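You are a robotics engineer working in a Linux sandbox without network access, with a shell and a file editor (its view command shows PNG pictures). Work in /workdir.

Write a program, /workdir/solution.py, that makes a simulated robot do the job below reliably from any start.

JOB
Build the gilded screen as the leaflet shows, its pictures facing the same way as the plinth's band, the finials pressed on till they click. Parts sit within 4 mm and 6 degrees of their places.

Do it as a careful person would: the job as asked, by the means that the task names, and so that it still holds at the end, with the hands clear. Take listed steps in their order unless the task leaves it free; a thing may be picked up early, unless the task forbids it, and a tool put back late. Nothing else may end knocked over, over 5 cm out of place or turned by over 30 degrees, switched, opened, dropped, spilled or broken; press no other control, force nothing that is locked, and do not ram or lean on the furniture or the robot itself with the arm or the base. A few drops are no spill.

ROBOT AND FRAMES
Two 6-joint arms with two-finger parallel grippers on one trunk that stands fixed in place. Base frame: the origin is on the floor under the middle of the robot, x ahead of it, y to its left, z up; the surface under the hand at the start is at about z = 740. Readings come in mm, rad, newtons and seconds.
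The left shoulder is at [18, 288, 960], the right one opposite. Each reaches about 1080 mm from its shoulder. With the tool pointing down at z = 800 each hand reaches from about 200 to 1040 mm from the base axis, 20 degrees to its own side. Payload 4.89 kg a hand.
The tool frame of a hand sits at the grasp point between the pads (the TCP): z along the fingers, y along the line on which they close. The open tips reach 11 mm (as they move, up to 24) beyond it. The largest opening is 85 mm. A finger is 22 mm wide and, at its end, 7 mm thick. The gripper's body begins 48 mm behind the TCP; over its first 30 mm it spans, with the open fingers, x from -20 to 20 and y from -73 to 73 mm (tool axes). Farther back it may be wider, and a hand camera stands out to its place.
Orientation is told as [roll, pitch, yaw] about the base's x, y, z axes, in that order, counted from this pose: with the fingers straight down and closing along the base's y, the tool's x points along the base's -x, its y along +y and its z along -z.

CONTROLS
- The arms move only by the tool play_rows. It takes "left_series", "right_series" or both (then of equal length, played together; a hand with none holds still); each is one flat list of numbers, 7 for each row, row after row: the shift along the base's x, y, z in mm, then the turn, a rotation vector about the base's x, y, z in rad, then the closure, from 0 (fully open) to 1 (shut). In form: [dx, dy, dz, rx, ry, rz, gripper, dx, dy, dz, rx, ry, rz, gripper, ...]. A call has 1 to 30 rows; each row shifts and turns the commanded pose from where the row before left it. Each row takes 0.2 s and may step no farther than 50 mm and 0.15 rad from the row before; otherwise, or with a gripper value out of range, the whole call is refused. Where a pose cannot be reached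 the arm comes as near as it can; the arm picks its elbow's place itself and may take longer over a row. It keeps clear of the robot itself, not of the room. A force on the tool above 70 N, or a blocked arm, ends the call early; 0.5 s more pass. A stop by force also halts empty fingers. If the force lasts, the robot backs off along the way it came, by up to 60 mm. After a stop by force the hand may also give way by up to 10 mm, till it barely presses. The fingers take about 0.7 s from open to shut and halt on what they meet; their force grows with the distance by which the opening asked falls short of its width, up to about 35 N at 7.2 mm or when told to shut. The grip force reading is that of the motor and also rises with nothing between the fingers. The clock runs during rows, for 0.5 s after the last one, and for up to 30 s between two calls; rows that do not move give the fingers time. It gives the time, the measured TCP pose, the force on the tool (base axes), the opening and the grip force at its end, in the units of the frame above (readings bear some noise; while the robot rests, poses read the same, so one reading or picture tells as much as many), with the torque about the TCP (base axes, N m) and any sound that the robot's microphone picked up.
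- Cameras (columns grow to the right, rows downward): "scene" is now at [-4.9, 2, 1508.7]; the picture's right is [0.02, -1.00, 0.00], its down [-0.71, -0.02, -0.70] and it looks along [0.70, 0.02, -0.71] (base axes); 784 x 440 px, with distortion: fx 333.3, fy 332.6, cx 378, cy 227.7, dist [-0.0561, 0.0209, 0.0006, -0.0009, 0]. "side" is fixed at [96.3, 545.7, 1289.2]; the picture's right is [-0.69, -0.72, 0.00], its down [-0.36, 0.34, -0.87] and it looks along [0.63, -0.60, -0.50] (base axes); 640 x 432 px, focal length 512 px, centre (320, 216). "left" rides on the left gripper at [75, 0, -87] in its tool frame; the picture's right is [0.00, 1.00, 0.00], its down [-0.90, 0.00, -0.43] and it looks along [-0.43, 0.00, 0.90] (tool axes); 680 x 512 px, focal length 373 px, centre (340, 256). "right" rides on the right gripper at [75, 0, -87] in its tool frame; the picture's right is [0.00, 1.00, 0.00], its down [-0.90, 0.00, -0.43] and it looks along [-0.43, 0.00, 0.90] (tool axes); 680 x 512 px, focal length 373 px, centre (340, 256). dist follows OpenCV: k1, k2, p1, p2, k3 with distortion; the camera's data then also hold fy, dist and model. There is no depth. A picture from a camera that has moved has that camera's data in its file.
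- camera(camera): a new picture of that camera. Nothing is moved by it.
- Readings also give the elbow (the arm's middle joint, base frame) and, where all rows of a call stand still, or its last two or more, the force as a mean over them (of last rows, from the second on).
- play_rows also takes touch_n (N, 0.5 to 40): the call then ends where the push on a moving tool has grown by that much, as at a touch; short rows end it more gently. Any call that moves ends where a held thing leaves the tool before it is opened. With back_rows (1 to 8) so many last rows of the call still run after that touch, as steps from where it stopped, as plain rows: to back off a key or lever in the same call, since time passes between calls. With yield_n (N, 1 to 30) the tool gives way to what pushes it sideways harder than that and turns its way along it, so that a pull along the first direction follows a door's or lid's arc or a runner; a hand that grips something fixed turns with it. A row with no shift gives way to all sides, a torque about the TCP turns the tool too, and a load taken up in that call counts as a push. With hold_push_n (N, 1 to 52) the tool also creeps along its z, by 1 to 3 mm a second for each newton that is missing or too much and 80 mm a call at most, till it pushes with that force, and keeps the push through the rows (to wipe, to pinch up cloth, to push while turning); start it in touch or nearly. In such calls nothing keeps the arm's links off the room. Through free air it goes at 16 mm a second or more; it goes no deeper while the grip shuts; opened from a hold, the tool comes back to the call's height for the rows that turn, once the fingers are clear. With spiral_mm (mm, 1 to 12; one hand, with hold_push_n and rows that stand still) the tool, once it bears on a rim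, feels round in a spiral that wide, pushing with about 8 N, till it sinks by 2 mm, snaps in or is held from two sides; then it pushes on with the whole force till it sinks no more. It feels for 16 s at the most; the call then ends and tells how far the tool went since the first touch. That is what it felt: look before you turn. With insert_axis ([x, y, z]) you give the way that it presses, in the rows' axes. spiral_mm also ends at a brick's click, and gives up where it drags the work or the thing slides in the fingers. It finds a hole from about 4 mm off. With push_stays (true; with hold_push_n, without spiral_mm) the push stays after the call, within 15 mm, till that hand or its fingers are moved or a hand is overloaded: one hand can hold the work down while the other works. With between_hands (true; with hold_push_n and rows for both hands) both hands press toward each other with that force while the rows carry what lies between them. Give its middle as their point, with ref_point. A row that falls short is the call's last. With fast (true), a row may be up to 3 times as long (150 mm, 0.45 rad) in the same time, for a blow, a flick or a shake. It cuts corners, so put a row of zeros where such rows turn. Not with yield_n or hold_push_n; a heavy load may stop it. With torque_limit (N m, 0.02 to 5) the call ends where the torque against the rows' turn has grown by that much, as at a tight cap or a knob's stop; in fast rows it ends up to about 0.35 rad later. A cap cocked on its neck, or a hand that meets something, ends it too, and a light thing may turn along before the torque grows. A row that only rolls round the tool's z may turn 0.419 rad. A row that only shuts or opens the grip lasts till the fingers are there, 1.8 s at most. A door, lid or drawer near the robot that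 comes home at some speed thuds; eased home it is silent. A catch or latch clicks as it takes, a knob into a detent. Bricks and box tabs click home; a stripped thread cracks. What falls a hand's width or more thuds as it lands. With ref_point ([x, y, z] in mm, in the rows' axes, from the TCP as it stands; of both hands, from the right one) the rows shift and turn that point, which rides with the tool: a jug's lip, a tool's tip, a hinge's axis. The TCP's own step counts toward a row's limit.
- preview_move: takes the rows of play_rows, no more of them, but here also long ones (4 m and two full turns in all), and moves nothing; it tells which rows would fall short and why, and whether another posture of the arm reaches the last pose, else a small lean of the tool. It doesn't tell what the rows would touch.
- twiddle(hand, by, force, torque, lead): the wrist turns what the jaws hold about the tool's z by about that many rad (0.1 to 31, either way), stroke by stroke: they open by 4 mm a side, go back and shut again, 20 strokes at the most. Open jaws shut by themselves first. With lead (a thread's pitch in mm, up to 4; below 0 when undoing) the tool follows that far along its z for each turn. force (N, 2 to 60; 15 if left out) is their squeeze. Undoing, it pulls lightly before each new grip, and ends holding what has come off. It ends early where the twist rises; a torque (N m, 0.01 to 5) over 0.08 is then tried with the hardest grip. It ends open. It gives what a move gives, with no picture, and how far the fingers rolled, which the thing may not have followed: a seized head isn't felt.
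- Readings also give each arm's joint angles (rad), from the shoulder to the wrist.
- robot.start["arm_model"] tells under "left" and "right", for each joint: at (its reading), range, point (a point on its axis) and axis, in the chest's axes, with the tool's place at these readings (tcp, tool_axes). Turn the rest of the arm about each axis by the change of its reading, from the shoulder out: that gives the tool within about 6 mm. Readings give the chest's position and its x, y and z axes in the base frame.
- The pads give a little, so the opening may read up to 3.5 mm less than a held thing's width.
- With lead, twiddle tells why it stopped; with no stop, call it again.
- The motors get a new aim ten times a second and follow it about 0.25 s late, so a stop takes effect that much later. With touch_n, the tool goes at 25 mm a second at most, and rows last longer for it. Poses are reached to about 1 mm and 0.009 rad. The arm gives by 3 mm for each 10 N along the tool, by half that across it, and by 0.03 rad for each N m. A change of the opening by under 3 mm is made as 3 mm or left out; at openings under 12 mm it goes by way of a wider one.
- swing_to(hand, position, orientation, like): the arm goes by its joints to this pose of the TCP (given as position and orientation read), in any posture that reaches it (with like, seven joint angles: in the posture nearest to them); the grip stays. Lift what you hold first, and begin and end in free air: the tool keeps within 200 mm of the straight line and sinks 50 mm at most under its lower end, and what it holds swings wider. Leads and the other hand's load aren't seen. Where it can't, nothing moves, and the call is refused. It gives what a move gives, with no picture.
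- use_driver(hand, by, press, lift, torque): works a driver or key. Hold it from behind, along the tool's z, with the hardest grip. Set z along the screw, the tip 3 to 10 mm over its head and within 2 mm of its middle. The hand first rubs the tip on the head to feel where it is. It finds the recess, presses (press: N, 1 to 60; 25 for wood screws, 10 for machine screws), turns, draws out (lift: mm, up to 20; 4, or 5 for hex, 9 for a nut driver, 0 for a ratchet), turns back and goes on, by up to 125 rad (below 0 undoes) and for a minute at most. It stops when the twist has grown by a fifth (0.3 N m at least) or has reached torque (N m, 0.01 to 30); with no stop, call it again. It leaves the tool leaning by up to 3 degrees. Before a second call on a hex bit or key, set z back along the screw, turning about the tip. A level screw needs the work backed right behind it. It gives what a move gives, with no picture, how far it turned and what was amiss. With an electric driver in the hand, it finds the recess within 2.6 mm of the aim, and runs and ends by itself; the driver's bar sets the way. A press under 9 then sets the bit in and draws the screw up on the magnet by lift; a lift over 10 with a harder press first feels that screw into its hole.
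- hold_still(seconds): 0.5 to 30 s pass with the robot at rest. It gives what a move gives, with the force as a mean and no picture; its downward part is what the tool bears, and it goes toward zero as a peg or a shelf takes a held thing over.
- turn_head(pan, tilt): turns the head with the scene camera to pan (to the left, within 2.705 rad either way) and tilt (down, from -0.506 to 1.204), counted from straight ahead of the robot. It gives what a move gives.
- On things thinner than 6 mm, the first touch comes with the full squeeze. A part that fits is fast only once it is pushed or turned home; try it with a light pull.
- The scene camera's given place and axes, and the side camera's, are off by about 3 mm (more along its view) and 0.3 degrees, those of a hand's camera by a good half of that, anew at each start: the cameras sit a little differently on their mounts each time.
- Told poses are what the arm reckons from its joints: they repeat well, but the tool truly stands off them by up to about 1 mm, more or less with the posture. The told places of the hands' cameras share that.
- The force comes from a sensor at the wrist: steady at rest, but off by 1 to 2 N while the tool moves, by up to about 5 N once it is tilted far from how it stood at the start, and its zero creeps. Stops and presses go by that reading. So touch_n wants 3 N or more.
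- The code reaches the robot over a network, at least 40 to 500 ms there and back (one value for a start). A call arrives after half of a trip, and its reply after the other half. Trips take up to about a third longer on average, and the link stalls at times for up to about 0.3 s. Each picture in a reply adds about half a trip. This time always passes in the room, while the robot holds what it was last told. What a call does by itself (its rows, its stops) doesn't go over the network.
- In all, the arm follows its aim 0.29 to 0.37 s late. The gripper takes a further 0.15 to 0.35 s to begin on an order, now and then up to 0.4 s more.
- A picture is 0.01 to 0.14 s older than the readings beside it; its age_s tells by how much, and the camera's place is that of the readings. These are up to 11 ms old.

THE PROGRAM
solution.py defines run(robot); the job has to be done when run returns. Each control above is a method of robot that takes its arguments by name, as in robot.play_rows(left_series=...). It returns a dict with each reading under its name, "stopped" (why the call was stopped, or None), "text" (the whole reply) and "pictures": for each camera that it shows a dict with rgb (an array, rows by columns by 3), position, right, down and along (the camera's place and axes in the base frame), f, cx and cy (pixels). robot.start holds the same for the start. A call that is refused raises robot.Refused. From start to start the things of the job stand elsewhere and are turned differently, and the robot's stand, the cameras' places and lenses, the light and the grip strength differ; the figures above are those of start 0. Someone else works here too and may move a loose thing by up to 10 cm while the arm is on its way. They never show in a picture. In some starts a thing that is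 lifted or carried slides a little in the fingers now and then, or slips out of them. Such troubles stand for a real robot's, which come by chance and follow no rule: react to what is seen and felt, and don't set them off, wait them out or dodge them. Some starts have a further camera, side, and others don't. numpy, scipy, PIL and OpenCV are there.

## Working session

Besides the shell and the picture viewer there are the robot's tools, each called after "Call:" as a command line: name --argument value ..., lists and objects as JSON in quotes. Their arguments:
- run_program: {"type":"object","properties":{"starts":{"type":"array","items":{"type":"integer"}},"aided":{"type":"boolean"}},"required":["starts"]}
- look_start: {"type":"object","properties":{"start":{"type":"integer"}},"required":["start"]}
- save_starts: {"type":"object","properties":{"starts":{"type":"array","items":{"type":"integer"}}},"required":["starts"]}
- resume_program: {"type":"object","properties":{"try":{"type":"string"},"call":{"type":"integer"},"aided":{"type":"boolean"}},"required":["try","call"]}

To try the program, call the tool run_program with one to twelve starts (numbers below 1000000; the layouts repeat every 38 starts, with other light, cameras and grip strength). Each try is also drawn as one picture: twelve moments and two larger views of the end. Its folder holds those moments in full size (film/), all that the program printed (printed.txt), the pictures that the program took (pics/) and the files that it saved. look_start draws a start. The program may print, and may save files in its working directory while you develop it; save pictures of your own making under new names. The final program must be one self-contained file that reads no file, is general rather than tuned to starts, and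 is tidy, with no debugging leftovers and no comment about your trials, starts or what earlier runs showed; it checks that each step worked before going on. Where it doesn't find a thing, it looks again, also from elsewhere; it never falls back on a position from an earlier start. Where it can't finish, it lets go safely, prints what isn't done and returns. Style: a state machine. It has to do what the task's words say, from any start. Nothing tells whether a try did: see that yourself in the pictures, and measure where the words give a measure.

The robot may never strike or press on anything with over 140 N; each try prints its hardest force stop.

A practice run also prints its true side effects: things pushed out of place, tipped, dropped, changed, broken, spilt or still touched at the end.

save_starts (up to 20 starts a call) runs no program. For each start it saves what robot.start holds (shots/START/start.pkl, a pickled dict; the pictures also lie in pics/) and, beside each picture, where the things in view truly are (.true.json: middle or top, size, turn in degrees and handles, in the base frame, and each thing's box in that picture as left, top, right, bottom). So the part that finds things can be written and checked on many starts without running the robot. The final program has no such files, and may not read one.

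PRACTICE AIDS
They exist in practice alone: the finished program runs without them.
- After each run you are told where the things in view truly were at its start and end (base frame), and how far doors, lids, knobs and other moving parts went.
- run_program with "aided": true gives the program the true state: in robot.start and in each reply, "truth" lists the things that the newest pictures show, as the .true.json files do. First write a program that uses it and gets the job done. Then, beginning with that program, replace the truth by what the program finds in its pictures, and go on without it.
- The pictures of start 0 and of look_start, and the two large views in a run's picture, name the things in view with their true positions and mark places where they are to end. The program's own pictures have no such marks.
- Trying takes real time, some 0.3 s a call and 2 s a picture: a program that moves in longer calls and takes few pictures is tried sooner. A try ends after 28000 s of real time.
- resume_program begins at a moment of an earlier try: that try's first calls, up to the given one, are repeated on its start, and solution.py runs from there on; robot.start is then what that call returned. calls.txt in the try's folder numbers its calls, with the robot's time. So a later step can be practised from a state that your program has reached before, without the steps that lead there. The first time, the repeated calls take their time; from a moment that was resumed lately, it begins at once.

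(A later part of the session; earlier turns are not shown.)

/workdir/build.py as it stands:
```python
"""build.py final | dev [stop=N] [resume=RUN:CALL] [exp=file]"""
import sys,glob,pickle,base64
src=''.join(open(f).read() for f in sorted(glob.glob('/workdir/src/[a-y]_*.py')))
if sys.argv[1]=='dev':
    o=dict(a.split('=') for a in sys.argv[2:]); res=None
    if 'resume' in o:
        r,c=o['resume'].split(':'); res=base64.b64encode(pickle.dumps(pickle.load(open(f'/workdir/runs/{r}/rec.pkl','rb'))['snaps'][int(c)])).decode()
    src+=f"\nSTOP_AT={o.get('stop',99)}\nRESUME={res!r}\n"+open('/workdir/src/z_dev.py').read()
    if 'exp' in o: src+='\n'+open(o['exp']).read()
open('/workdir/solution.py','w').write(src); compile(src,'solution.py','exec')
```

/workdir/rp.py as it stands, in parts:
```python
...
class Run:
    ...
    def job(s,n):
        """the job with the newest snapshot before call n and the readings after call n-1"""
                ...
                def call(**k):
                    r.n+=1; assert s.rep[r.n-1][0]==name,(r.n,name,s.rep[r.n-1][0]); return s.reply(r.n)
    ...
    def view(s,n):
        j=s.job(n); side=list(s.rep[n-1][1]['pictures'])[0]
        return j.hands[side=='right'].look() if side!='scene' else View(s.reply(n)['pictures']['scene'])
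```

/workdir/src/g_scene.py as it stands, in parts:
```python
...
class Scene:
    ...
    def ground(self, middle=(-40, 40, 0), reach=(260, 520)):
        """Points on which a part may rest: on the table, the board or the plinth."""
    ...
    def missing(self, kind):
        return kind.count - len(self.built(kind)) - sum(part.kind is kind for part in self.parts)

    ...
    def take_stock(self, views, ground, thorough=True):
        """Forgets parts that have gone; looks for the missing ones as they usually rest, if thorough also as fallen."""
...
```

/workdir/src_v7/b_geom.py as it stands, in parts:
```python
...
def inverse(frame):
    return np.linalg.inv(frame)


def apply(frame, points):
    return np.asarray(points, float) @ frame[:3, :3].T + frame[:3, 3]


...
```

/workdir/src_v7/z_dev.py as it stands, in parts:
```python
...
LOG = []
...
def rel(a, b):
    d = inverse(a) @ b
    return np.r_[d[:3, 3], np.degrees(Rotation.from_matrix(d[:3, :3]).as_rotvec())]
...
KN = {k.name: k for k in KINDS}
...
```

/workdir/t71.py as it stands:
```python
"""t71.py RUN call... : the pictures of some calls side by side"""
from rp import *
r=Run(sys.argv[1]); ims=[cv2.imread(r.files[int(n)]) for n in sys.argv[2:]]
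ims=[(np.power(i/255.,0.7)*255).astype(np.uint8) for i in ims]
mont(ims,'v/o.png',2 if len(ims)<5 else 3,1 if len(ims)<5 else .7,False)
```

```bash
cd /workdir && cat dv.py | head -30; cat > t77.py <<'E'
"""t77.py RUN kind x y call... : search for a lost part in these pictures"""
from rp import *
r=Run(sys.argv[1]); kind=KN[sys.argv[2]]; mid=np.array([float(sys.argv[3]),float(sys.argv[4]),0]); calls=list(map(int,sys.argv[5:]))
j=r.job(calls[-1]+3); s=j.scene; views=[r.view(c) for c in calls]
print('missing',s.missing(kind),[apply(inverse(s.jig),p.centre).round() for p in s.parts if p.kind is kind])
LOG.clear(); t=time.time(); s.take_stock(views,s.ground(mid,(170,170))); print(time.time()-t); print('\n'.join(l for l in LOG if 'search' in l))
for p in s.parts:
    if p.kind is kind: print(rel(s.jig,p.pose),p.quality)
E
OMP_NUM_THREADS=1 python t77.py 022_start123 post -130 -200 65 67 69 71
```

```text
"""dev helpers: load the sources, draw overlays"""
import pickle,glob,json,os,sys,time
for f in sorted(glob.glob('/workdir/src/[a-y]_*.py')): exec(compile(open(f).read(),f,'exec'))
from mont import mont
_vi=View.__init__
def _v(s,p,*a,**k): _vi(s,p,*a,**k); s.rgb=p['rgb']
View.__init__=_v
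def pic(path):
    if path.endswith('.pkl'):
        r=pickle.load(open(path,'rb')); return r['pictures'][list(r['pictures'])[0]]
    p=json.load(open(path[:-4]+'.json')); p['rgb']=cv2.imread(path)[:,:,::-1].copy(); return p
def overlay(view,items,s=3,crop=True,gamma=0.7,pad=25,blockers=()):
    im=(np.power(view.rgb[:,:,::-1]/255.,gamma)*255).astype(np.uint8)
    im=cv2.resize(im,None,fx=s,fy=s,interpolation=cv2.INTER_CUBIC); allp=[]
    for sh,fr in items:
        pts,n=view.outline(sh,fr,blockers); px=view.project(apply(fr,pts)); allp.append(px)
        for u in px: cv2.circle(im,(int((u[0]*s-.5)*16),int((u[1]*s-.5)*16)),14,(255,255,0),-1,cv2.LINE_AA,4)
    allp=np.vstack(allp)
    if crop and len(allp):
        a=np.maximum(allp.min(0)-pad,0)*s; b=(allp.max(0)+pad)*s
        im=im[int(a[1]):int(b[1]),int(a[0]):int(b[0])]
    return im
import dev
def rp(v): return dict(position=v.eye,right=v.camera[:3,0],down=v.camera[:3,1],along=v.camera[:3,2],f=v.focal[0],cx=340,cy=256,rgb=v.rgb)
def toolpose(r,side): return pose(r[side+'_position'],Rotation.from_euler('xyz',r[side+'_orientation']).as_matrix()@np.diag([-1.,1,-1]))
def rct(v,F,o,u,w,ru,rv,s,gamma=0.6,grid=10): return dev.rect(rp(v),apply(F,o),F[:3,:3]@u,F[:3,:3]@w,ru,rv,s,gamma,grid)
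missing 1 [array([ 80., 305.,  62.]), array([ 80., 360.,  62.]), array([ 80., 250.,  62.])]
5.693193197250366
  search post False [([80.0, 305.0, 62.0], 0.68), ([80.0, 360.0, 62.0], 0.63), ([80.0, 250.0, 62.0], 0.62)] 0s
  search post False [([80.0, 305.0, 62.0], 0.68), ([80.0, 360.0, 62.0], 0.63), ([80.0, 250.0, 62.0], 0.62)] 0s
  search post True [([80.0, 305.0, 62.0], 0.68), ([80.0, 360.0, 62.0], 0.63), ([80.0, 250.0, 62.0], 0.62), ([-151.0, -215.0, -20.0], 0.63)] 3s
[ 8.01152042e+01  3.04932396e+02 -3.31142638e+00  1.27897194e-03
  9.00520418e-03 -9.39400648e-01] 0.6761322803333584
[ 7.97657439e+01  3.60391055e+02 -3.32278221e+00  1.63535949e-02
  3.96638325e-03  2.29468595e+00] 0.6292150841600596
[ 8.01555912e+01  2.49642931e+02 -3.15300335e+00 -9.84342246e-03
 -4.37537738e-02 -6.13604101e-01] 0.6196647546260333
[ -87.58151057 -201.10811043  -19.67085029   74.67790548  -60.09388698
  -60.07778399] 0.6313833638452993
```

```bash
cd /workdir && python build.py dev && cat x4.py | head -40
```

```text
def before(job): job.link.popped = True
```

Call:
run_program --starts '[123,124,146,153,154,160,163,164,166,167,168,169]'

```text
start 123: the program ran to its end; ended at 2220 s after 792 calls; force stops 0; side effects: none; picture: runs/023_start123/film.png
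truly, at the start (base frame, mm): grooved post middle [644.0, 465.0, 848.0], turned -90.0 degrees; grooved post middle [644.0, 410.0, 848.0], turned -90.0 degrees; grooved post middle [644.0, 355.0, 848.0], turned -90.0 degrees; grooved post middle [644.0, 300.0, 848.0], turned -90.0 degrees; short green panel middle [604.0, -240.0, 776.0], turned -90.0 degrees; gilded rail middle [681.0, 381.0, 760.0], turned 82.0 degrees; short green panel middle [549.0, -140.0, 776.0], turned -90.0 degrees; gilded rail middle [499.0, 332.0, 760.0], turned 22.0 degrees; short green panel middle [549.0, -240.0, 776.0], turned -90.0 degrees; gilded rail middle [503.0, 401.0, 760.0], turned -107.0 degrees; lily panel middle [659.0, -240.0, 792.0], turned -90.0 degrees; olive panel middle [604.0, -140.0, 792.0], turned -90.0 degrees; star panel middle [659.0, -140.0, 792.0], turned -90.0 degrees; top beam middle [429.0, 131.0, 761.0], turned 97.0 degrees; sun crest middle [489.0, -240.0, 789.0], turned -90.0 degrees; acorn finial middle [403.0, 535.0, 750.0], turned 112.0 degrees
truly, at the end (base frame, mm): grooved post middle [564.0, 146.0, 852.0], turned -90.0 degrees; grooved post middle [564.0, 228.0, 852.0], turned -90.0 degrees; grooved post middle [564.0, -18.0, 852.0], turned -91.0 degrees; grooved post middle [564.0, 64.0, 852.0], turned -90.0 degrees; short green panel middle [563.0, 23.0, 802.0], turned -90.0 degrees; gilded rail middle [564.0, 187.0, 830.0], turned -90.0 degrees; short green panel middle [564.0, 105.0, 802.0], turned -90.0 degrees; gilded rail middle [565.0, 104.0, 830.0], turned -90.0 degrees; short green panel middle [564.0, 188.0, 802.0], turned -91.0 degrees; gilded rail middle [564.0, 23.0, 830.0], turned 90.0 degrees; lily panel middle [565.0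, 188.0, 874.0], turned -90.0 degrees; olive panel middle [565.0, 105.0, 874.0], turned -90.0 degrees; star panel middle [565.0, 22.0, 874.0], turned -90.0 degrees; top beam middle [564.0, 105.0, 921.0], turned -90.0 degrees; sun crest middle [564.0, 105.0, 951.0], turned 90.0 degrees; acorn finial middle [564.0, 64.0, 948.0], turned -24.0 degrees
built 19 calls 792 t 2220 real 3583 cpu 523 MB 340 INS:cres INS:cres INS:cres

start 124: the program ran to its end; ended at 1969 s after 703 calls; force stops 0; side effects: none; picture: runs/023_start124/film.png
truly, at the start (base frame, mm): grooved post middle [844.0, 365.0, 848.0], turned -90.0 degrees; grooved post middle [844.0, 310.0, 848.0], turned -90.0 degrees; grooved post middle [844.0, 255.0, 848.0], turned -90.0 degrees; grooved post middle [844.0, 200.0, 848.0], turned -90.0 degrees; short green panel middle [804.0, -340.0, 776.0], turned -90.0 degrees; gilded rail middle [761.0, 222.0, 760.0], turned 81.0 degrees; short green panel middle [749.0, -240.0, 776.0], turned -90.0 degrees; gilded rail middle [913.0, 353.0, 749.0], turned 92.0 degrees; short green panel middle [749.0, -340.0, 776.0], turned -90.0 degrees; gilded rail middle [754.0, 369.0, 760.0], turned 70.0 degrees; lily panel middle [859.0, -340.0, 792.0], turned -90.0 degrees; olive panel middle [804.0, -240.0, 792.0], turned -90.0 degrees; star panel middle [859.0, -240.0, 792.0], turned -90.0 degrees; top beam middle [637.0, 5.0, 761.0], turned -90.0 degrees; sun crest middle [689.0, -340.0, 789.0], turned -90.0 degrees; acorn finial middle [636.0, 322.0, 763.0], turned -170.0 degrees
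truly, at the end (base frame, mm): grooved post middle [764.0, 128.0, 852.0], turned -90.0 degrees; grooved post middle [764.0, 46.0, 852.0], turned -90.0 degrees; grooved post middle [764.0, -36.0, 852.0], turned -91.0 degrees; grooved post middle [763.0, -118.0, 852.0], turned 91.0 degrees; short green panel middle [764.0, -78.0, 802.0], turned -90.0 degrees; gilded rail middle [763.0, 6.0, 830.0], turned -90.0 degrees; short green panel middle [764.0, 5.0, 802.0], turned -90.0 degrees; gilded rail middle [764.0, 88.0, 830.0], turned 91.0 degrees; short green panel middle [764.0, 87.0, 802.0], turned -90.0 degrees; gilded rail middle [764.0, -77.0, 830.0], turned 91.0 degrees; lily panel middle [764.0, 87.0, 874.0], turned -89.0 degrees; olive panel middle [764.0, 5.0, 874.0], turned -90.0 degrees; star panel middle [763.0, -77.0, 874.0], turned -90.0 degrees; top beam middle [764.0, 6.0, 921.0], turned 90.0 degrees; sun crest middle [764.0, 6.0, 951.0], turned -89.0 degrees; acorn finial middle [763.0, -118.0, 948.0], turned -153.0 degrees
built 19 calls 703 t 1969 real 3166 cpu 386 MB 344 GRA:post

start 146: the program ran to its end; ended at 1662 s after 630 calls; force stops 0; side effects: none; picture: runs/023_start146/film.png
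truly, at the start (base frame, mm): grooved post middle [744.0, 315.0, 848.0], turned -90.0 degrees; grooved post middle [744.0, 260.0, 848.0], turned -90.0 degrees; grooved post middle [744.0, 205.0, 848.0], turned -90.0 degrees; grooved post middle [744.0, 150.0, 848.0], turned -90.0 degrees; short green panel middle [704.0, -390.0, 776.0], turned -90.0 degrees; gilded rail middle [843.0, 269.0, 748.0], turned -123.0 degrees; short green panel middle [649.0, -290.0, 776.0], turned -90.0 degrees; gilded rail middle [678.0, 166.0, 760.0], turned -42.0 degrees; short green panel middle [649.0, -390.0, 776.0], turned -90.0 degrees; gilded rail middle [615.0, 352.0, 760.0], turned 151.0 degrees; lily panel middle [759.0, -390.0, 792.0], turned -90.0 degrees; olive panel middle [704.0, -290.0, 792.0], turned -90.0 degrees; star panel middle [759.0, -290.0, 792.0], turned -90.0 degrees; top beam middle [525.0, -212.0, 761.0], turned 83.0 degrees; sun crest middle [589.0, -390.0, 789.0], turned -90.0 degrees; acorn finial middle [496.0, 185.0, 763.0], turned 12.0 degrees
truly, at the end (base frame, mm): grooved post middle [664.0, -86.0, 852.0], turned -90.0 degrees; grooved post middle [664.0, -168.0, 852.0], turned -90.0 degrees; grooved post middle [664.0, -4.0, 852.0], turned -90.0 degrees; grooved post middle [664.0, 78.0, 852.0], turned -90.0 degrees; short green panel middle [664.0, -127.0, 802.0], turned -90.0 degrees; gilded rail middle [664.0, -127.0, 830.0], turned -90.0 degrees; short green panel middle [665.0, -44.0, 802.0], turned -90.0 degrees; gilded rail middle [664.0, 36.0, 830.0], turned 90.0 degrees; short green panel middle [664.0, 38.0, 802.0], turned -89.0 degrees; gilded rail middle [665.0, -45.0, 830.0], turned -90.0 degrees; lily panel middle [664.0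, 37.0, 874.0], turned -90.0 degrees; olive panel middle [665.0, -44.0, 874.0], turned -90.0 degrees; star panel middle [664.0, -127.0, 874.0], turned -90.0 degrees; top beam middle [664.0, -45.0, 921.0], turned 90.0 degrees; sun crest middle [664.0, -45.0, 951.0], turned -91.0 degrees; acorn finial middle [664.0, -168.0, 948.0], turned 153.0 degrees
built 19 calls 630 t 1662 real 2703 cpu 338 MB 336

start 153: the program ran to its end; ended at 1830 s after 671 calls; force stops 0; side effects: none; picture: runs/023_start153/film.png
truly, at the start (base frame, mm): grooved post middle [794.0, 315.0, 848.0], turned -90.0 degrees; grooved post middle [794.0, 260.0, 848.0], turned -90.0 degrees; grooved post middle [794.0, 205.0, 848.0], turned -90.0 degrees; grooved post middle [794.0, 150.0, 848.0], turned -90.0 degrees; short green panel middle [754.0, -390.0, 776.0], turned -90.0 degrees; gilded rail middle [705.0, 368.0, 756.0], turned 134.0 degrees; short green panel middle [699.0, -290.0, 776.0], turned -90.0 degrees; gilded rail middle [882.0, 316.0, 748.0], turned 13.0 degrees; short green panel middle [699.0, -390.0, 776.0], turned -90.0 degrees; gilded rail middle [646.0, 230.0, 760.0], turned -42.0 degrees; lily panel middle [809.0, -390.0, 792.0], turned -90.0 degrees; olive panel middle [754.0, -290.0, 792.0], turned -90.0 degrees; star panel middle [809.0, -290.0, 792.0], turned -90.0 degrees; top beam middle [585.0, -79.0, 761.0], turned 91.0 degrees; sun crest middle [639.0, -390.0, 789.0], turned -90.0 degrees; acorn finial middle [522.0, 190.0, 750.0], turned 143.0 degrees
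truly, at the end (base frame, mm): grooved post middle [714.0, -4.0, 852.0], turned 91.0 degrees; grooved post middle [714.0, -86.0, 852.0], turned -91.0 degrees; grooved post middle [714.0, 78.0, 852.0], turned -91.0 degrees; grooved post middle [714.0, -168.0, 852.0], turned 91.0 degrees; short green panel middle [713.0, -126.0, 802.0], turned -90.0 degrees; gilded rail middle [713.0, 37.0, 830.0], turned -90.0 degrees; short green panel middle [714.0, -45.0, 802.0], turned -90.0 degrees; gilded rail middle [714.0, -45.0, 830.0], turned 90.0 degrees; short green panel middle [714.0, 36.0, 802.0], turned -90.0 degrees; gilded rail middle [714.0, -126.0, 830.0], turned 90.0 degrees; lily panel middle [713.0, 36.0, 874.0], turned -89.0 degrees; olive panel middle [715.0, -45.0, 874.0], turned -90.0 degrees; star panel middle [714.0, -127.0, 874.0], turned -90.0 degrees; top beam middle [713.0, -45.0, 921.0], turned -90.0 degrees; sun crest middle [713.0, -45.0, 951.0], turned -91.0 degrees; acorn finial middle [714.0, 78.0, 948.0], turned 152.0 degrees
built 19 calls 671 t 1830 real 3023 cpu 373 MB 327

start 154: the program ran to its end; ended at 1663 s after 668 calls; force stops 0; side effects: none; picture: runs/023_start154/film.png
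truly, at the start (base frame, mm): grooved post middle [844.0, 415.0, 848.0], turned -90.0 degrees; grooved post middle [844.0, 360.0, 848.0], turned -90.0 degrees; grooved post middle [844.0, 305.0, 848.0], turned -90.0 degrees; grooved post middle [844.0, 250.0, 848.0], turned -90.0 degrees; short green panel middle [804.0, -290.0, 776.0], turned -90.0 degrees; gilded rail middle [710.0, 306.0, 760.0], turned 137.0 degrees; short green panel middle [749.0, -190.0, 776.0], turned -90.0 degrees; gilded rail middle [676.0, 228.0, 760.0], turned 179.0 degrees; short green panel middle [749.0, -290.0, 776.0], turned -90.0 degrees; gilded rail middle [751.0, 466.0, 748.0], turned -180.0 degrees; lily panel middle [859.0, -290.0, 792.0], turned -90.0 degrees; olive panel middle [804.0, -190.0, 792.0], turned -90.0 degrees; star panel middle [859.0, -190.0, 792.0], turned -90.0 degrees; top beam middle [604.0, -10.0, 761.0], turned 86.0 degrees; sun crest middle [689.0, -290.0, 789.0], turned -90.0 degrees; acorn finial middle [575.0, 300.0, 750.0], turned 80.0 degrees
truly, at the end (base frame, mm): grooved post middle [764.0, -68.0, 852.0], turned -90.0 degrees; grooved post middle [764.0, 14.0, 852.0], turned -90.0 degrees; grooved post middle [763.0, 178.0, 852.0], turned -90.0 degrees; grooved post middle [764.0, 96.0, 852.0], turned -90.0 degrees; short green panel middle [764.0, -26.0, 802.0], turned -90.0 degrees; gilded rail middle [764.0, 55.0, 830.0], turned -90.0 degrees; short green panel middle [764.0, 137.0, 802.0], turned -90.0 degrees; gilded rail middle [764.0, -26.0, 830.0], turned 90.0 degrees; short green panel middle [763.0, 56.0, 802.0], turned -90.0 degrees; gilded rail middle [764.0, 136.0, 830.0], turned -90.0 degrees; lily panel middle [764.0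, 137.0, 874.0], turned -90.0 degrees; olive panel middle [763.0, 55.0, 874.0], turned -90.0 degrees; star panel middle [763.0, -27.0, 874.0], turned -90.0 degrees; top beam middle [763.0, 54.0, 921.0], turned 90.0 degrees; sun crest middle [763.0, 54.0, 951.0], turned -91.0 degrees; acorn finial middle [764.0, 96.0, 948.0], turned 64.0 degrees
built 19 calls 668 t 1663 real 2961 cpu 412 MB 340

start 160: the program ran to its end; ended at 1795 s after 727 calls; force stops 0; side effects: none; picture: runs/023_start160/film.png
truly, at the start (base frame, mm): grooved post middle [694.0, 465.0, 848.0], turned -90.0 degrees; grooved post middle [694.0, 410.0, 848.0], turned -90.0 degrees; grooved post middle [694.0, 355.0, 848.0], turned -90.0 degrees; grooved post middle [694.0, 300.0, 848.0], turned -90.0 degrees; short green panel middle [654.0, -240.0, 776.0], turned -90.0 degrees; gilded rail middle [578.0, 340.0, 760.0], turned -72.0 degrees; short green panel middle [599.0, -140.0, 776.0], turned -90.0 degrees; gilded rail middle [740.0, 502.0, 760.0], turned 3.0 degrees; short green panel middle [599.0, -240.0, 776.0], turned -90.0 degrees; gilded rail middle [790.0, 400.0, 748.0], turned -19.0 degrees; lily panel middle [709.0, -240.0, 792.0], turned -90.0 degrees; olive panel middle [654.0, -140.0, 792.0], turned -90.0 degrees; star panel middle [709.0, -140.0, 792.0], turned -90.0 degrees; top beam middle [512.0, 3.0, 761.0], turned -99.0 degrees; sun crest middle [539.0, -240.0, 789.0], turned -90.0 degrees; acorn finial middle [454.0, 539.0, 750.0], turned 52.0 degrees
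truly, at the end (base frame, mm): grooved post middle [615.0, -18.0, 852.0], turned -90.0 degrees; grooved post middle [615.0, 64.0, 852.0], turned -89.0 degrees; grooved post middle [614.0, 228.0, 852.0], turned -91.0 degrees; grooved post middle [615.0, 146.0, 852.0], turned -90.0 degrees; short green panel middle [615.0, 23.0, 802.0], turned -90.0 degrees; gilded rail middle [615.0, 186.0, 830.0], turned -90.0 degrees; short green panel middle [614.0, 105.0, 802.0], turned -90.0 degrees; gilded rail middle [615.0, 22.0, 830.0], turned -90.0 degrees; short green panel middle [615.0, 188.0, 802.0], turned -89.0 degrees; gilded rail middle [615.0, 105.0, 830.0], turned 90.0 degrees; lily panel middle [614.0, 187.0, 874.0], turned -90.0 degrees; olive panel middle [615.0, 106.0, 874.0], turned -89.0 degrees; star panel middle [615.0, 23.0, 874.0], turned -90.0 degrees; top beam middle [614.0, 105.0, 921.0], turned -90.0 degrees; sun crest middle [614.0, 105.0, 951.0], turned -90.0 degrees; acorn finial middle [614.0, 228.0, 948.0], turned -109.0 degrees
built 19 calls 727 t 1795 real 2972 cpu 419 MB 338 INS:fini INS:fini INS:fini

start 163: the program ran to its end; ended at 1698 s after 675 calls; force stops 0; side effects: none; picture: runs/023_start163/film.png
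truly, at the start (base frame, mm): grooved post middle [694.0, 315.0, 848.0], turned -90.0 degrees; grooved post middle [694.0, 260.0, 848.0], turned -90.0 degrees; grooved post middle [694.0, 205.0, 848.0], turned -90.0 degrees; grooved post middle [694.0, 150.0, 848.0], turned -90.0 degrees; short green panel middle [654.0, -390.0, 776.0], turned -90.0 degrees; gilded rail middle [634.0, 331.0, 760.0], turned -104.0 degrees; short green panel middle [599.0, -290.0, 776.0], turned -90.0 degrees; gilded rail middle [574.0, 148.0, 760.0], turned 149.0 degrees; short green panel middle [599.0, -390.0, 776.0], turned -90.0 degrees; gilded rail middle [756.0, 345.0, 748.0], turned -83.0 degrees; lily panel middle [709.0, -390.0, 792.0], turned -90.0 degrees; olive panel middle [654.0, -290.0, 792.0], turned -90.0 degrees; star panel middle [709.0, -290.0, 792.0], turned -90.0 degrees; top beam middle [451.0, -62.0, 761.0], turned -107.0 degrees; sun crest middle [539.0, -390.0, 789.0], turned -90.0 degrees; acorn finial middle [498.0, 289.0, 762.0], turned 59.0 degrees
truly, at the end (base frame, mm): grooved post middle [614.0, -4.0, 852.0], turned -90.0 degrees; grooved post middle [614.0, -86.0, 852.0], turned -90.0 degrees; grooved post middle [614.0, 78.0, 852.0], turned 89.0 degrees; grooved post middle [614.0, -168.0, 852.0], turned -90.0 degrees; short green panel middle [614.0, -127.0, 802.0], turned -90.0 degrees; gilded rail middle [613.0, -46.0, 830.0], turned -90.0 degrees; short green panel middle [614.0, -45.0, 802.0], turned -90.0 degrees; gilded rail middle [614.0, -128.0, 830.0], turned -90.0 degrees; short green panel middle [613.0, 37.0, 802.0], turned -90.0 degrees; gilded rail middle [613.0, 36.0, 830.0], turned 90.0 degrees; lily panel middle [613.0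, 36.0, 874.0], turned -90.0 degrees; olive panel middle [613.0, -46.0, 874.0], turned -90.0 degrees; star panel middle [614.0, -127.0, 874.0], turned -90.0 degrees; top beam middle [613.0, -45.0, 921.0], turned -90.0 degrees; sun crest middle [613.0, -45.0, 951.0], turned -88.0 degrees; acorn finial middle [614.0, -168.0, 948.0], turned 152.0 degrees
built 19 calls 675 t 1698 real 3064 cpu 499 MB 333

start 164: the program ran to its end; ended at 1764 s after 671 calls; force stops 0; side effects: none; picture: runs/023_start164/film.png
truly, at the start (base frame, mm): grooved post middle [694.0, 465.0, 848.0], turned -90.0 degrees; grooved post middle [694.0, 410.0, 848.0], turned -90.0 degrees; grooved post middle [694.0, 355.0, 848.0], turned -90.0 degrees; grooved post middle [694.0, 300.0, 848.0], turned -90.0 degrees; short green panel middle [654.0, -240.0, 776.0], turned -90.0 degrees; gilded rail middle [512.0, 427.0, 760.0], turned 166.0 degrees; short green panel middle [599.0, -140.0, 776.0], turned -90.0 degrees; gilded rail middle [628.0, 322.0, 760.0], turned 8.0 degrees; short green panel middle [599.0, -240.0, 776.0], turned -90.0 degrees; gilded rail middle [786.0, 458.0, 748.0], turned 15.0 degrees; lily panel middle [709.0, -240.0, 792.0], turned -90.0 degrees; olive panel middle [654.0, -140.0, 792.0], turned -90.0 degrees; star panel middle [709.0, -140.0, 792.0], turned -90.0 degrees; top beam middle [487.0, 105.0, 761.0], turned -90.0 degrees; sun crest middle [539.0, -240.0, 789.0], turned -90.0 degrees; acorn finial middle [468.0, 500.0, 762.0], turned 135.0 degrees
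truly, at the end (base frame, mm): grooved post middle [614.0, 64.0, 852.0], turned 90.0 degrees; grooved post middle [614.0, -18.0, 852.0], turned -90.0 degrees; grooved post middle [614.0, 146.0, 852.0], turned -89.0 degrees; grooved post middle [614.0, 228.0, 852.0], turned 90.0 degrees; short green panel middle [614.0, 23.0, 802.0], turned -90.0 degrees; gilded rail middle [614.0, 104.0, 830.0], turned 90.0 degrees; short green panel middle [614.0, 106.0, 802.0], turned -90.0 degrees; gilded rail middle [614.0, 22.0, 830.0], turned -90.0 degrees; short green panel middle [614.0, 188.0, 802.0], turned -90.0 degrees; gilded rail middle [614.0, 187.0, 830.0], turned 90.0 degrees; lily panel middle [613.0, 186.0, 874.0], turned -90.0 degrees; olive panel middle [613.0, 104.0, 874.0], turned -90.0 degrees; star panel middle [613.0, 23.0, 874.0], turned -90.0 degrees; top beam middle [614.0, 105.0, 921.0], turned -90.0 degrees; sun crest middle [614.0, 105.0, 951.0], turned -89.0 degrees; acorn finial middle [614.0, -18.0, 948.0], turned -169.0 degrees
built 19 calls 671 t 1764 real 3229 cpu 560 MB 331

start 166: the program ran to its end; ended at 1694 s after 654 calls; force stops 0; side effects: none; picture: runs/023_start166/film.png
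truly, at the start (base frame, mm): grooved post middle [644.0, 315.0, 848.0], turned -90.0 degrees; grooved post middle [644.0, 260.0, 848.0], turned -90.0 degrees; grooved post middle [644.0, 205.0, 848.0], turned -90.0 degrees; grooved post middle [644.0, 150.0, 848.0], turned -90.0 degrees; short green panel middle [604.0, -390.0, 776.0], turned -90.0 degrees; gilded rail middle [513.0, 202.0, 760.0], turned 112.0 degrees; short green panel middle [549.0, -290.0, 776.0], turned -90.0 degrees; gilded rail middle [728.0, 216.0, 748.0], turned -73.0 degrees; short green panel middle [549.0, -390.0, 776.0], turned -90.0 degrees; gilded rail middle [706.0, 307.0, 756.0], turned 135.0 degrees; lily panel middle [659.0, -390.0, 792.0], turned -90.0 degrees; olive panel middle [604.0, -290.0, 792.0], turned -90.0 degrees; star panel middle [659.0, -290.0, 792.0], turned -90.0 degrees; top beam middle [405.0, -24.0, 761.0], turned -70.0 degrees; sun crest middle [489.0, -390.0, 789.0], turned -90.0 degrees; acorn finial middle [376.0, 318.0, 750.0], turned 153.0 degrees
truly, at the end (base frame, mm): grooved post middle [564.0, -168.0, 852.0], turned -90.0 degrees; grooved post middle [564.0, 78.0, 852.0], turned -90.0 degrees; grooved post middle [564.0, -4.0, 852.0], turned -90.0 degrees; grooved post middle [564.0, -86.0, 852.0], turned -90.0 degrees; short green panel middle [565.0, -127.0, 802.0], turned -90.0 degrees; gilded rail middle [564.0, -128.0, 830.0], turned 91.0 degrees; short green panel middle [564.0, -45.0, 802.0], turned -90.0 degrees; gilded rail middle [564.0, 36.0, 830.0], turned 90.0 degrees; short green panel middle [563.0, 37.0, 802.0], turned -90.0 degrees; gilded rail middle [564.0, -46.0, 830.0], turned -89.0 degrees; lily panel middle [564.0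, 37.0, 874.0], turned -90.0 degrees; olive panel middle [564.0, -45.0, 874.0], turned -90.0 degrees; star panel middle [564.0, -127.0, 874.0], turned -90.0 degrees; top beam middle [565.0, -45.0, 921.0], turned -90.0 degrees; sun crest middle [565.0, -45.0, 951.0], turned -90.0 degrees; acorn finial middle [564.0, 79.0, 948.0], turned -155.0 degrees
built 19 calls 654 t 1694 real 2860 cpu 360 MB 331

start 167: the program ran to its end; ended at 1562 s after 641 calls; force stops 0; side effects: none; picture: runs/023_start167/film.png
truly, at the start (base frame, mm): grooved post middle [794.0, 365.0, 848.0], turned -90.0 degrees; grooved post middle [794.0, 310.0, 848.0], turned -90.0 degrees; grooved post middle [794.0, 255.0, 848.0], turned -90.0 degrees; grooved post middle [794.0, 200.0, 848.0], turned -90.0 degrees; short green panel middle [754.0, -340.0, 776.0], turned -90.0 degrees; gilded rail middle [843.0, 377.0, 760.0], turned -120.0 degrees; short green panel middle [699.0, -240.0, 776.0], turned -90.0 degrees; gilded rail middle [641.0, 279.0, 760.0], turned 57.0 degrees; short green panel middle [699.0, -340.0, 776.0], turned -90.0 degrees; gilded rail middle [667.0, 194.0, 760.0], turned 176.0 degrees; lily panel middle [809.0, -340.0, 792.0], turned -90.0 degrees; olive panel middle [754.0, -240.0, 792.0], turned -90.0 degrees; star panel middle [809.0, -240.0, 792.0], turned -90.0 degrees; top beam middle [587.0, 5.0, 761.0], turned -90.0 degrees; sun crest middle [639.0, -340.0, 789.0], turned -90.0 degrees; acorn finial middle [563.0, 373.0, 763.0], turned 149.0 degrees
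truly, at the end (base frame, mm): grooved post middle [714.0, -36.0, 852.0], turned -90.0 degrees; grooved post middle [714.0, 128.0, 852.0], turned -91.0 degrees; grooved post middle [714.0, 46.0, 852.0], turned -90.0 degrees; grooved post middle [714.0, -118.0, 852.0], turned -89.0 degrees; short green panel middle [714.0, -76.0, 802.0], turned -90.0 degrees; gilded rail middle [714.0, 86.0, 830.0], turned 90.0 degrees; short green panel middle [713.0, 4.0, 802.0], turned -90.0 degrees; gilded rail middle [714.0, -78.0, 830.0], turned 90.0 degrees; short green panel middle [714.0, 88.0, 802.0], turned -90.0 degrees; gilded rail middle [714.0, 4.0, 830.0], turned 90.0 degrees; lily panel middle [713.0, 86.0, 874.0], turned -90.0 degrees; olive panel middle [713.0, 6.0, 874.0], turned -90.0 degrees; star panel middle [713.0, -76.0, 874.0], turned -90.0 degrees; top beam middle [713.0, 6.0, 921.0], turned -90.0 degrees; sun crest middle [713.0, 6.0, 951.0], turned -89.0 degrees; acorn finial middle [714.0, -36.0, 948.0], turned 152.0 degrees
built 19 calls 641 t 1562 real 2661 cpu 345 MB 326

start 168: the program ran to its end; ended at 1805 s after 725 calls; force stops 0; side effects: none; picture: runs/023_start168/film.png
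truly, at the start (base frame, mm): grooved post middle [794.0, 265.0, 848.0], turned -90.0 degrees; grooved post middle [794.0, 210.0, 848.0], turned -90.0 degrees; grooved post middle [794.0, 155.0, 848.0], turned -90.0 degrees; grooved post middle [794.0, 100.0, 848.0], turned -90.0 degrees; short green panel middle [754.0, -440.0, 776.0], turned -90.0 degrees; gilded rail middle [892.0, 237.0, 748.0], turned -170.0 degrees; short green panel middle [699.0, -340.0, 776.0], turned -90.0 degrees; gilded rail middle [634.0, 334.0, 748.0], turned 171.0 degrees; short green panel middle [699.0, -440.0, 776.0], turned -90.0 degrees; gilded rail middle [685.0, 165.0, 760.0], turned 69.0 degrees; lily panel middle [809.0, -440.0, 792.0], turned -90.0 degrees; olive panel middle [754.0, -340.0, 792.0], turned -90.0 degrees; star panel middle [809.0, -340.0, 792.0], turned -90.0 degrees; top beam middle [587.0, -95.0, 761.0], turned -90.0 degrees; sun crest middle [639.0, -440.0, 789.0], turned -90.0 degrees; acorn finial middle [585.0, 228.0, 763.0], turned -115.0 degrees
truly, at the end (base frame, mm): grooved post middle [714.0, -218.0, 852.0], turned -90.0 degrees; grooved post middle [714.0, -136.0, 852.0], turned -90.0 degrees; grooved post middle [714.0, -54.0, 852.0], turned -90.0 degrees; grooved post middle [714.0, 28.0, 852.0], turned -90.0 degrees; short green panel middle [714.0, -178.0, 802.0], turned -90.0 degrees; gilded rail middle [714.0, -94.0, 830.0], turned 90.0 degrees; short green panel middle [715.0, -96.0, 802.0], turned -89.0 degrees; gilded rail middle [714.0, -13.0, 830.0], turned -90.0 degrees; short green panel middle [714.0, -13.0, 802.0], turned -90.0 degrees; gilded rail middle [714.0, -178.0, 830.0], turned -90.0 degrees; lily panel middle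 [713.0, -13.0, 874.0], turned -90.0 degrees; olive panel middle [714.0, -96.0, 874.0], turned -89.0 degrees; star panel middle [715.0, -178.0, 874.0], turned -90.0 degrees; top beam middle [714.0, -95.0, 921.0], turned 90.0 degrees; sun crest middle [714.0, -95.0, 951.0], turned -90.0 degrees; acorn finial middle [714.0, -218.0, 948.0], turned -150.0 degrees
built 19 calls 725 t 1805 real 3032 cpu 436 MB 334 INS:beam INS:beam INS:beam

start 169: the program ran to its end; ended at 1526 s after 646 calls; force stops 0; side effects: none; picture: runs/023_start169/film.png
truly, at the start (base frame, mm): grooved post middle [844.0, 365.0, 848.0], turned -90.0 degrees; grooved post middle [844.0, 310.0, 848.0], turned -90.0 degrees; grooved post middle [844.0, 255.0, 848.0], turned -90.0 degrees; grooved post middle [844.0, 200.0, 848.0], turned -90.0 degrees; short green panel middle [804.0, -340.0, 776.0], turned -90.0 degrees; gilded rail middle [744.0, 272.0, 760.0], turned -12.0 degrees; short green panel middle [749.0, -240.0, 776.0], turned -90.0 degrees; gilded rail middle [907.0, 344.0, 757.0], turned -179.0 degrees; short green panel middle [749.0, -340.0, 776.0], turned -90.0 degrees; gilded rail middle [701.0, 380.0, 760.0], turned -100.0 degrees; lily panel middle [859.0, -340.0, 792.0], turned -90.0 degrees; olive panel middle [804.0, -240.0, 792.0], turned -90.0 degrees; star panel middle [859.0, -240.0, 792.0], turned -90.0 degrees; top beam middle [623.0, 27.0, 761.0], turned -114.0 degrees; sun crest middle [689.0, -340.0, 789.0], turned -90.0 degrees; acorn finial middle [619.0, 275.0, 762.0], turned -89.0 degrees
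truly, at the end (base frame, mm): grooved post middle [764.0, -118.0, 852.0], turned -90.0 degrees; grooved post middle [764.0, -36.0, 852.0], turned -90.0 degrees; grooved post middle [764.0, 128.0, 852.0], turned -90.0 degrees; grooved post middle [764.0, 46.0, 852.0], turned -89.0 degrees; short green panel middle [764.0, 5.0, 802.0], turned -90.0 degrees; gilded rail middle [764.0, 86.0, 830.0], turned 91.0 degrees; short green panel middle [764.0, -78.0, 802.0], turned -90.0 degrees; gilded rail middle [764.0, 5.0, 830.0], turned -91.0 degrees; short green panel middle [764.0, 87.0, 802.0], turned -90.0 degrees; gilded rail middle [765.0, -77.0, 830.0], turned -90.0 degrees; lily panel middle [764.0, 86.0, 874.0], turned -90.0 degrees; olive panel middle [764.0, 5.0, 874.0], turned -90.0 degrees; star panel middle [765.0, -77.0, 874.0], turned -90.0 degrees; top beam middle [763.0, 5.0, 921.0], turned -90.0 degrees; sun crest middle [764.0, 5.0, 951.0], turned -91.0 degrees; acorn finial middle [764.0, -118.0, 948.0], turned -153.0 degrees
built 19 calls 646 t 1526 real 2671 cpu 366 MB 334 INS:cres
```

```bash
cd /workdir; for d in runs/023_*; do echo -n "$(basename $d) snaps $(grep -c "heard.*snap" $d/log.txt) pops $(grep -c "heard.*pop" $d/log.txt) thuds $(grep -c "heard.*thud" $d/log.txt); "; done; echo; grep -v "PRINT While\|  paint" runs/023_start123/log.txt | grep -A75 -m1 "plan crest" | cut -c1-210
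```

```text
023_start123 snaps 4 pops 0 thuds 0; 023_start124 snaps 4 pops 0 thuds 0; 023_start146 snaps 4 pops 0 thuds 0; 023_start153 snaps 4 pops 0 thuds 0; 023_start154 snaps 4 pops 0 thuds 0; 023_start160 snaps 4 pops 0 thuds 0; 023_start163 snaps 4 pops 0 thuds 0; 023_start164 snaps 4 pops 0 thuds 0; 023_start166 snaps 4 pops 0 thuds 0; 023_start167 snaps 4 pops 0 thuds 0; 023_start168 snaps 4 pops 0 thuds 0; 023_start169 snaps 4 pops 0 thuds 0; 
  plan crest 0.0 cost 1.38 sink 0 from [-83.1 -343.2 15.5] [('left', 8, 30, [0.0, -7.0, 54.7], [0.0, 0.26, -0.97])]
APPROACH call 685 t 1959.4 real 3218
   #686 r 21 rows [-112.0 -787.0 56.0]  -> [439.8 -590.1 1099.7] F [0.2 -0.4 -0.4] w 84.8  
   #687 l 2 rows [0.0 0.0 0.0]  -> [482.0 122.2 971.8] F [-0.7 1.4 3.3] w 85.2  
   #688 l 8 rows [138.0 -166.0 108.0]  -> [619.0 -43.0 1080.4] F [-0.8 1.1 2.9] w 85.2  
   #689 l 9 rows [-172.0 -149.0 -212.0]  -> [447.1 -191.7 868.3] F [-0.5 0.9 2.5] w 85.2  
   #690 camera {'camera': 'left'}
  follow crest True q 0.76 [6.4 0.3 -2.0 0.0 -0.0 9.3]
   #691 l 2 rows [0.0 0.0 0.0]  -> [447.3 -191.6 868.5] F [-0.3 0.9 2.4] w 30.0  
   #692 l 13 rows [42.0 -64.0 -11.0]  -> [489.5 -256.0 857.2] F [-1.4 1.6 -0.3] w 30.0  
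   #693 camera {'camera': 'left'}
  follow crest True q 0.66 [-2.2 0.7 0.6 -0.0 -0.0 0.2]
GRASP call 693 t 1982.2 real 3238
   #694 l 2 rows [-2.0 1.0 1.0]  -> [487.5 -254.8 858.5] F [-1.1 1.2 -0.5] w 30.0  
   #695 l 13 rows [0.0 9.0 -34.0] {'touch_n': 5} -> [487.5 -244.7 824.8] F [-1.2 1.5 0.0] w 30.0  
   #696 l 2 rows [0.0 0.0 0.0]  -> [487.8 -244.7 824.9] F [0.5 1.6 0.0] w 7.5  
   #697 l 7 rows [0.0 0.0 40.0]  -> [487.3 -244.9 865.0] F [-1.4 2.1 -0.6] w 7.5  
CARRY call 697 t 1992.3 real 3255
   #698 l 2 rows [-15.0 24.0 28.0]  -> [472.5 -220.4 893.2] F [-1.3 1.0 -0.7] w 7.5  
   #699 l 10 rows [61.0 318.0 115.0]  -> [534.0 97.3 1008.4] F [-1.7 1.6 -0.7] w 7.5  
   #700 r 11 rows [180.0 330.0 -20.0]  -> [619.5 -259.7 1079.9] F [-1.4 -1.1 1.6] w 84.8  
   #701 r 10 rows [-166.0 272.0 -105.0]  -> [454.6 11.5 974.6] F [-2.7 -0.8 2.9] w 84.8  
   #702 r 2 rows [32.0 20.0 -11.0]  -> [486.0 31.7 963.0] F [-3.7 -0.2 3.5] w 84.8  
ALIGN call 702 t 2007.1 real 3274
   #703 camera {'camera': 'left'}
   #704 camera {'camera': 'right'}
  measure 2 q 0.54 off [-30.6 -3.7 22.6 -0.1 1.3 -1.3] moved [-1.6 -0.3 -0.8 0.0 0.9 -1.9] anchor [0.1 0.4] jig [562.5 106.6 782.0 0.1] 2s
   #705 l 9 rows [30.0 4.0 -7.0] {'touch_n': 8} -> [564.1 100.9 1000.6] F [-1.9 1.9 -0.7] w 7.5  
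   #706 l 2 rows [-1.0 -1.0 1.0] {'touch_n': 8} -> [562.8 99.6 1001.7] F [-1.4 2.1 -0.5] w 7.5  
   #707 l 2 rows [1.0 1.0 0.0] {'touch_n': 8} -> [564.6 100.9 1001.6] F [-1.6 1.7 -0.6] w 7.5  
   #708 camera {'camera': 'left'}
   #709 camera {'camera': 'right'}
  lock False [0.0 0.0 0.0]
  measure 2 q 0.58 off [1.2 0.1 16.1 -0.7 0.7 -0.3] moved [0.3 -0.3 0.2 -0.6 0.4 -0.6] anchor [0.0 0.4] jig [562.4 106.5 782.0 0.1] 1s
   #710 l 2 rows [-1.0 -1.0 0.0] {'touch_n': 8} -> [563.2 99.6 1001.5] F [-0.9 1.7 -0.4] w 7.5  
   #711 l 2 rows [0.0 0.0 0.0] {'touch_n': 8} -> [563.2 99.6 1001.5] F [-1.3 1.5 -0.6] w 7.5  
INSERT call 711 t 2020.5 real 3295
   #712 l 12 rows [0.0 0.0 -10.0] {'touch_n': 5} -> [563.1 99.6 996.5] F [-1.0 1.4 0.7] w 7.5 stopped in row 10 (left hand): touch 
  TROUBLE the crest did not go in
RECOVER call 712 t 2023.3 real 3300
   #713 l 4 rows [0.0 0.0 13.0]  -> [563.2 99.6 1009.6] F [-1.1 1.7 -0.4] w 7.5  
REPLAN call 713 t 2025.1 real 3304
  plan crest 0.0 cost 1.43 sink 0 from [-76.2 -345.0 14.1] [('left', 7.5, None, [0.3, -6.8, 55.3], [0.01, 0.27, -0.96])]
CARRY call 713 t 2025.1 real 3304
   #714 l 2 rows [-30.0 0.0 0.0]  -> [533.6 99.7 1009.3] F [-0.8 1.4 -0.5] w 7.5  
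   #715 r 2 rows [0.0 2.0 1.0]  -> [486.4 33.5 964.1] F [-3.4 -0.6 2.9] w 84.8  
ALIGN call 715 t 2028.7 real 3309
   #716 camera {'camera': 'left'}
   #717 camera {'camera': 'right'}
  measure 2 q 0.55 off [-29.2 -0.1 23.4 0.1 0.1 0.2] moved [0.0 0.0 -0.4 0.3 0.3 0.1] anchor [0.2 0.3] jig [562.5 106.3 782.0 0.1] 2s
   #718 l 9 rows [29.0 0.0 -7.0] {'touch_n': 8} -> [561.7 99.4 1001.5] F [-1.5 1.3 -0.1] w 7.5  
   #719 l 2 rows [1.0 1.0 0.0] {'touch_n': 8} -> [562.8 100.4 1001.8] F [-1.8 1.7 -0.3] w 7.5  
   #720 camera {'camera': 'left'}
   #721 camera {'camera': 'right'}
  lock False [0.0 0.0 0.0]
  measure 2 q 0.6 off [0.5 -0.1 16.0 -0.8 -0.3 -0.5] moved [0.3 0.0 0.1 -0.4 -0.4 -0.7] anchor [0.0 0.4] jig [562.5 106.4 782.0 0.1] 1s
   #722 l 2 rows [0.0 -1.0 0.0] {'touch_n': 8} -> [562.9 99.2 1001.7] F [-1.6 1.8 -0.3] w 7.5  
INSERT call 722 t 2039.3 real 3328
   #723 l 12 rows [0.0 0.0 -10.0] {'touch_n': 5} -> [562.8 99.3 996.7] F [-1.4 1.7 1.1] w 7.5 stopped in row 11 (left hand): touch 
  TROUBLE the crest did not go in
RECOVER call 723 t 2042.2 real 3335
   #724 l 4 rows [0.0 0.0 13.0]  -> [562.9 99.3 1009.3] F [-1.0 1.4 -0.8] w 7.5  
REPLAN call 724 t 2044.0 real 3339
  plan crest 0.0 cost 1.38 sink 0 from [-76.2 -344.9 14.1] [('left', 7.5, None, [0.1, -7.0, 55.6], [0.01, 0.27, -0.96])]
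CARRY call 724 t 2044.0 real 3339
   #725 l 2 rows [-30.0 0.0 0.0]  -> [533.1 99.4 1009.4] F [-1.0 1.3 -0.9] w 7.5  
   #726 r 2 rows [0.0 -1.0 0.0]  -> [486.1 32.4 964.0] F [-2.9 0.3 2.4] w 84.8  
ALIGN call 726 t 2047.6 real 3345
   #727 camera {'camera': 'left'}
   #728 camera {'camera': 'right'}
  measure 2 q 0.54 off [-29.9 0.0 23.5 0.5 0.5 0.5] moved [-0.1 0.1 -0.0 0.3 0.3 0.4] anchor [0.0 0.4] jig [562.5 106.3 782.0 0.1] 2s
   #729 l 9 rows [30.0 1.0 -7.0] {'touch_n': 8} -> [563.6 100.8 1002.0] F [-2.2 1.9 0.2] w 7.5  
   #730 l 2 rows [-1.0 -1.0 0.0] {'touch_n': 8} -> [562.4 99.3 1002.4] F [-1.8 1.4 -0.2] w 7.5  
   #731 l 2 rows [0.0 0.0 0.0] {'touch_n': 8} -> [562.5 99.3 1002.3] F [-2.0 2.3 0.1] w 7.5  
   #732 camera {'camera': 'left'}
   #733 camera {'camera': 'right'}
```

```bash
cd /workdir && grep -v "PRINT While\|  paint\|^   #" runs/023_start123/log.txt | sed -n '/^INSERT call 73[0-9]/,$p' | cut -c1-200 | head -50; grep "camera" runs/023_start123/log.txt | tail -22 | tr -d "{}':" | tr -s ' ' | tr '\n' ';'; python t71.py 023_start123 708 709 720 721
```

```text
INSERT call 735 t 2061.1 real 3366
  TROUBLE the crest did not go in
RECOVER call 736 t 2064.0 real 3372
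SET_DOWN call 737 t 2065.8 real 3375
  PRINT Looking for the crest again.
SEARCH call 745 t 2090.5 real 3410
  search crest False [([-143.0, -121.0, 10.0], 0.58)] 1s
CHOOSE call 758 t 2129.7 real 3447
  plan crest 0.0 cost 1.39 sink 0 from [-143.4 -121.2 9.6] [('right', 8, 30, [0.0, 7.0, 54.7], [0.0, -0.26, -0.97])]
APPROACH call 758 t 2129.7 real 3447
  follow crest True q 0.63 [4.2 -0.7 -2.0 0.0 0.0 0.5]
  follow crest True q 0.6 [-2.9 0.6 1.2 -0.0 0.0 0.5]
GRASP call 763 t 2141.9 real 3460
CARRY call 767 t 2152.0 real 3473
ALIGN call 769 t 2169.3 real 3501
  measure 2 q 0.64 off [-32.8 0.4 24.6 -0.9 1.4 0.0] moved [-0.7 0.3 0.5 -1.0 0.9 0.1] anchor [0.2 -0.0] jig [563.9 105.9 782.0 0.1] 1s
  lock False [0.0 0.0 0.0]
  measure 2 q 0.66 off [0.5 0.4 16.2 0.2 -0.6 0.2] moved [0.5 0.1 0.6 0.5 -0.2 -0.0] anchor [0.1 -0.0] jig [564.1 106.1 782.0 0.1] 1s
INSERT call 777 t 2181.4 real 3521
RELEASE call 779 t 2187.8 real 3542
CHECK call 781 t 2193.7 real 3550
  lock False [0.0 0.0 0.0]
  measure 2 q 0.76 off [0.3 0.7 0.4 0.4 -0.3 -0.7] moved [0.6 0.4 0.3 0.4 -0.3 -0.7] anchor [0.2 -0.3] jig [564.2 106.2 782.0 0.1] 1s
CHOOSE call 783 t 2193.7 real 3553
REVIEW call 783 t 2193.7 real 3553
  measure 2 q 0.7 off [0.3 0.0 0.8 -0.2 -0.2] moved [0.6 -0.6 1.8 0.2 0.1 -0.0] anchor [-0.4 -0.1] jig [563.8 105.6 782.0 0.1] 1s
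  measure 2 q 0.78 off [-0.1 -0.0 0.8 0.1 -0.2] moved [-0.2 0.3 1.8 -0.2 0.1 -0.0] anchor [0.4 0.0] jig [563.9 105.6 782.0 0.1] 1s
  measure 2 q 0.81 off [-0.0 0.4 0.8 -0.1 -0.7] moved [-0.1 -0.3 1.8 0.7 0.1 0.0] anchor [-0.1 -0.6] jig [563.9 105.6 782.0 0.1] 1s
  measure 2 q 0.83 off [0.0 0.1 0.7 -0.2 0.0] moved [0.3 -0.0 1.7 -0.1 -0.2 -0.0] anchor [0.2 -0.0] jig [564.0 105.6 782.0 0.1] 1s
  measure 2 q 0.81 off [-0.4 -0.3 0.2 0.1 1.5 0.2] moved [-0.5 -0.1 1.2 0.1 1.5 0.2] anchor [-0.1 0.2] jig [564.0 105.6 782.0 0.1] 1s
FINISH call 792 t 2219.7 real 3583
  PRINT The screen is built.
 #716 camera camera left; #717 camera camera right; #720 camera camera left; #721 camera camera right; #727 camera camera left; #728 camera camera right; #732 camera camera left; #733 camera camera right; #749 camera camera left; #751 camera camera left; #753 camera camera left; #757 camera camera right; #760 camera camera right; #763 camera camera right; #770 camera camera right; #771 camera camera left; #775 camera camera right; #776 camera camera left; #782 camera camera right; #783 camera camera left; #788 camera camera left; #790 camera camera left;
```

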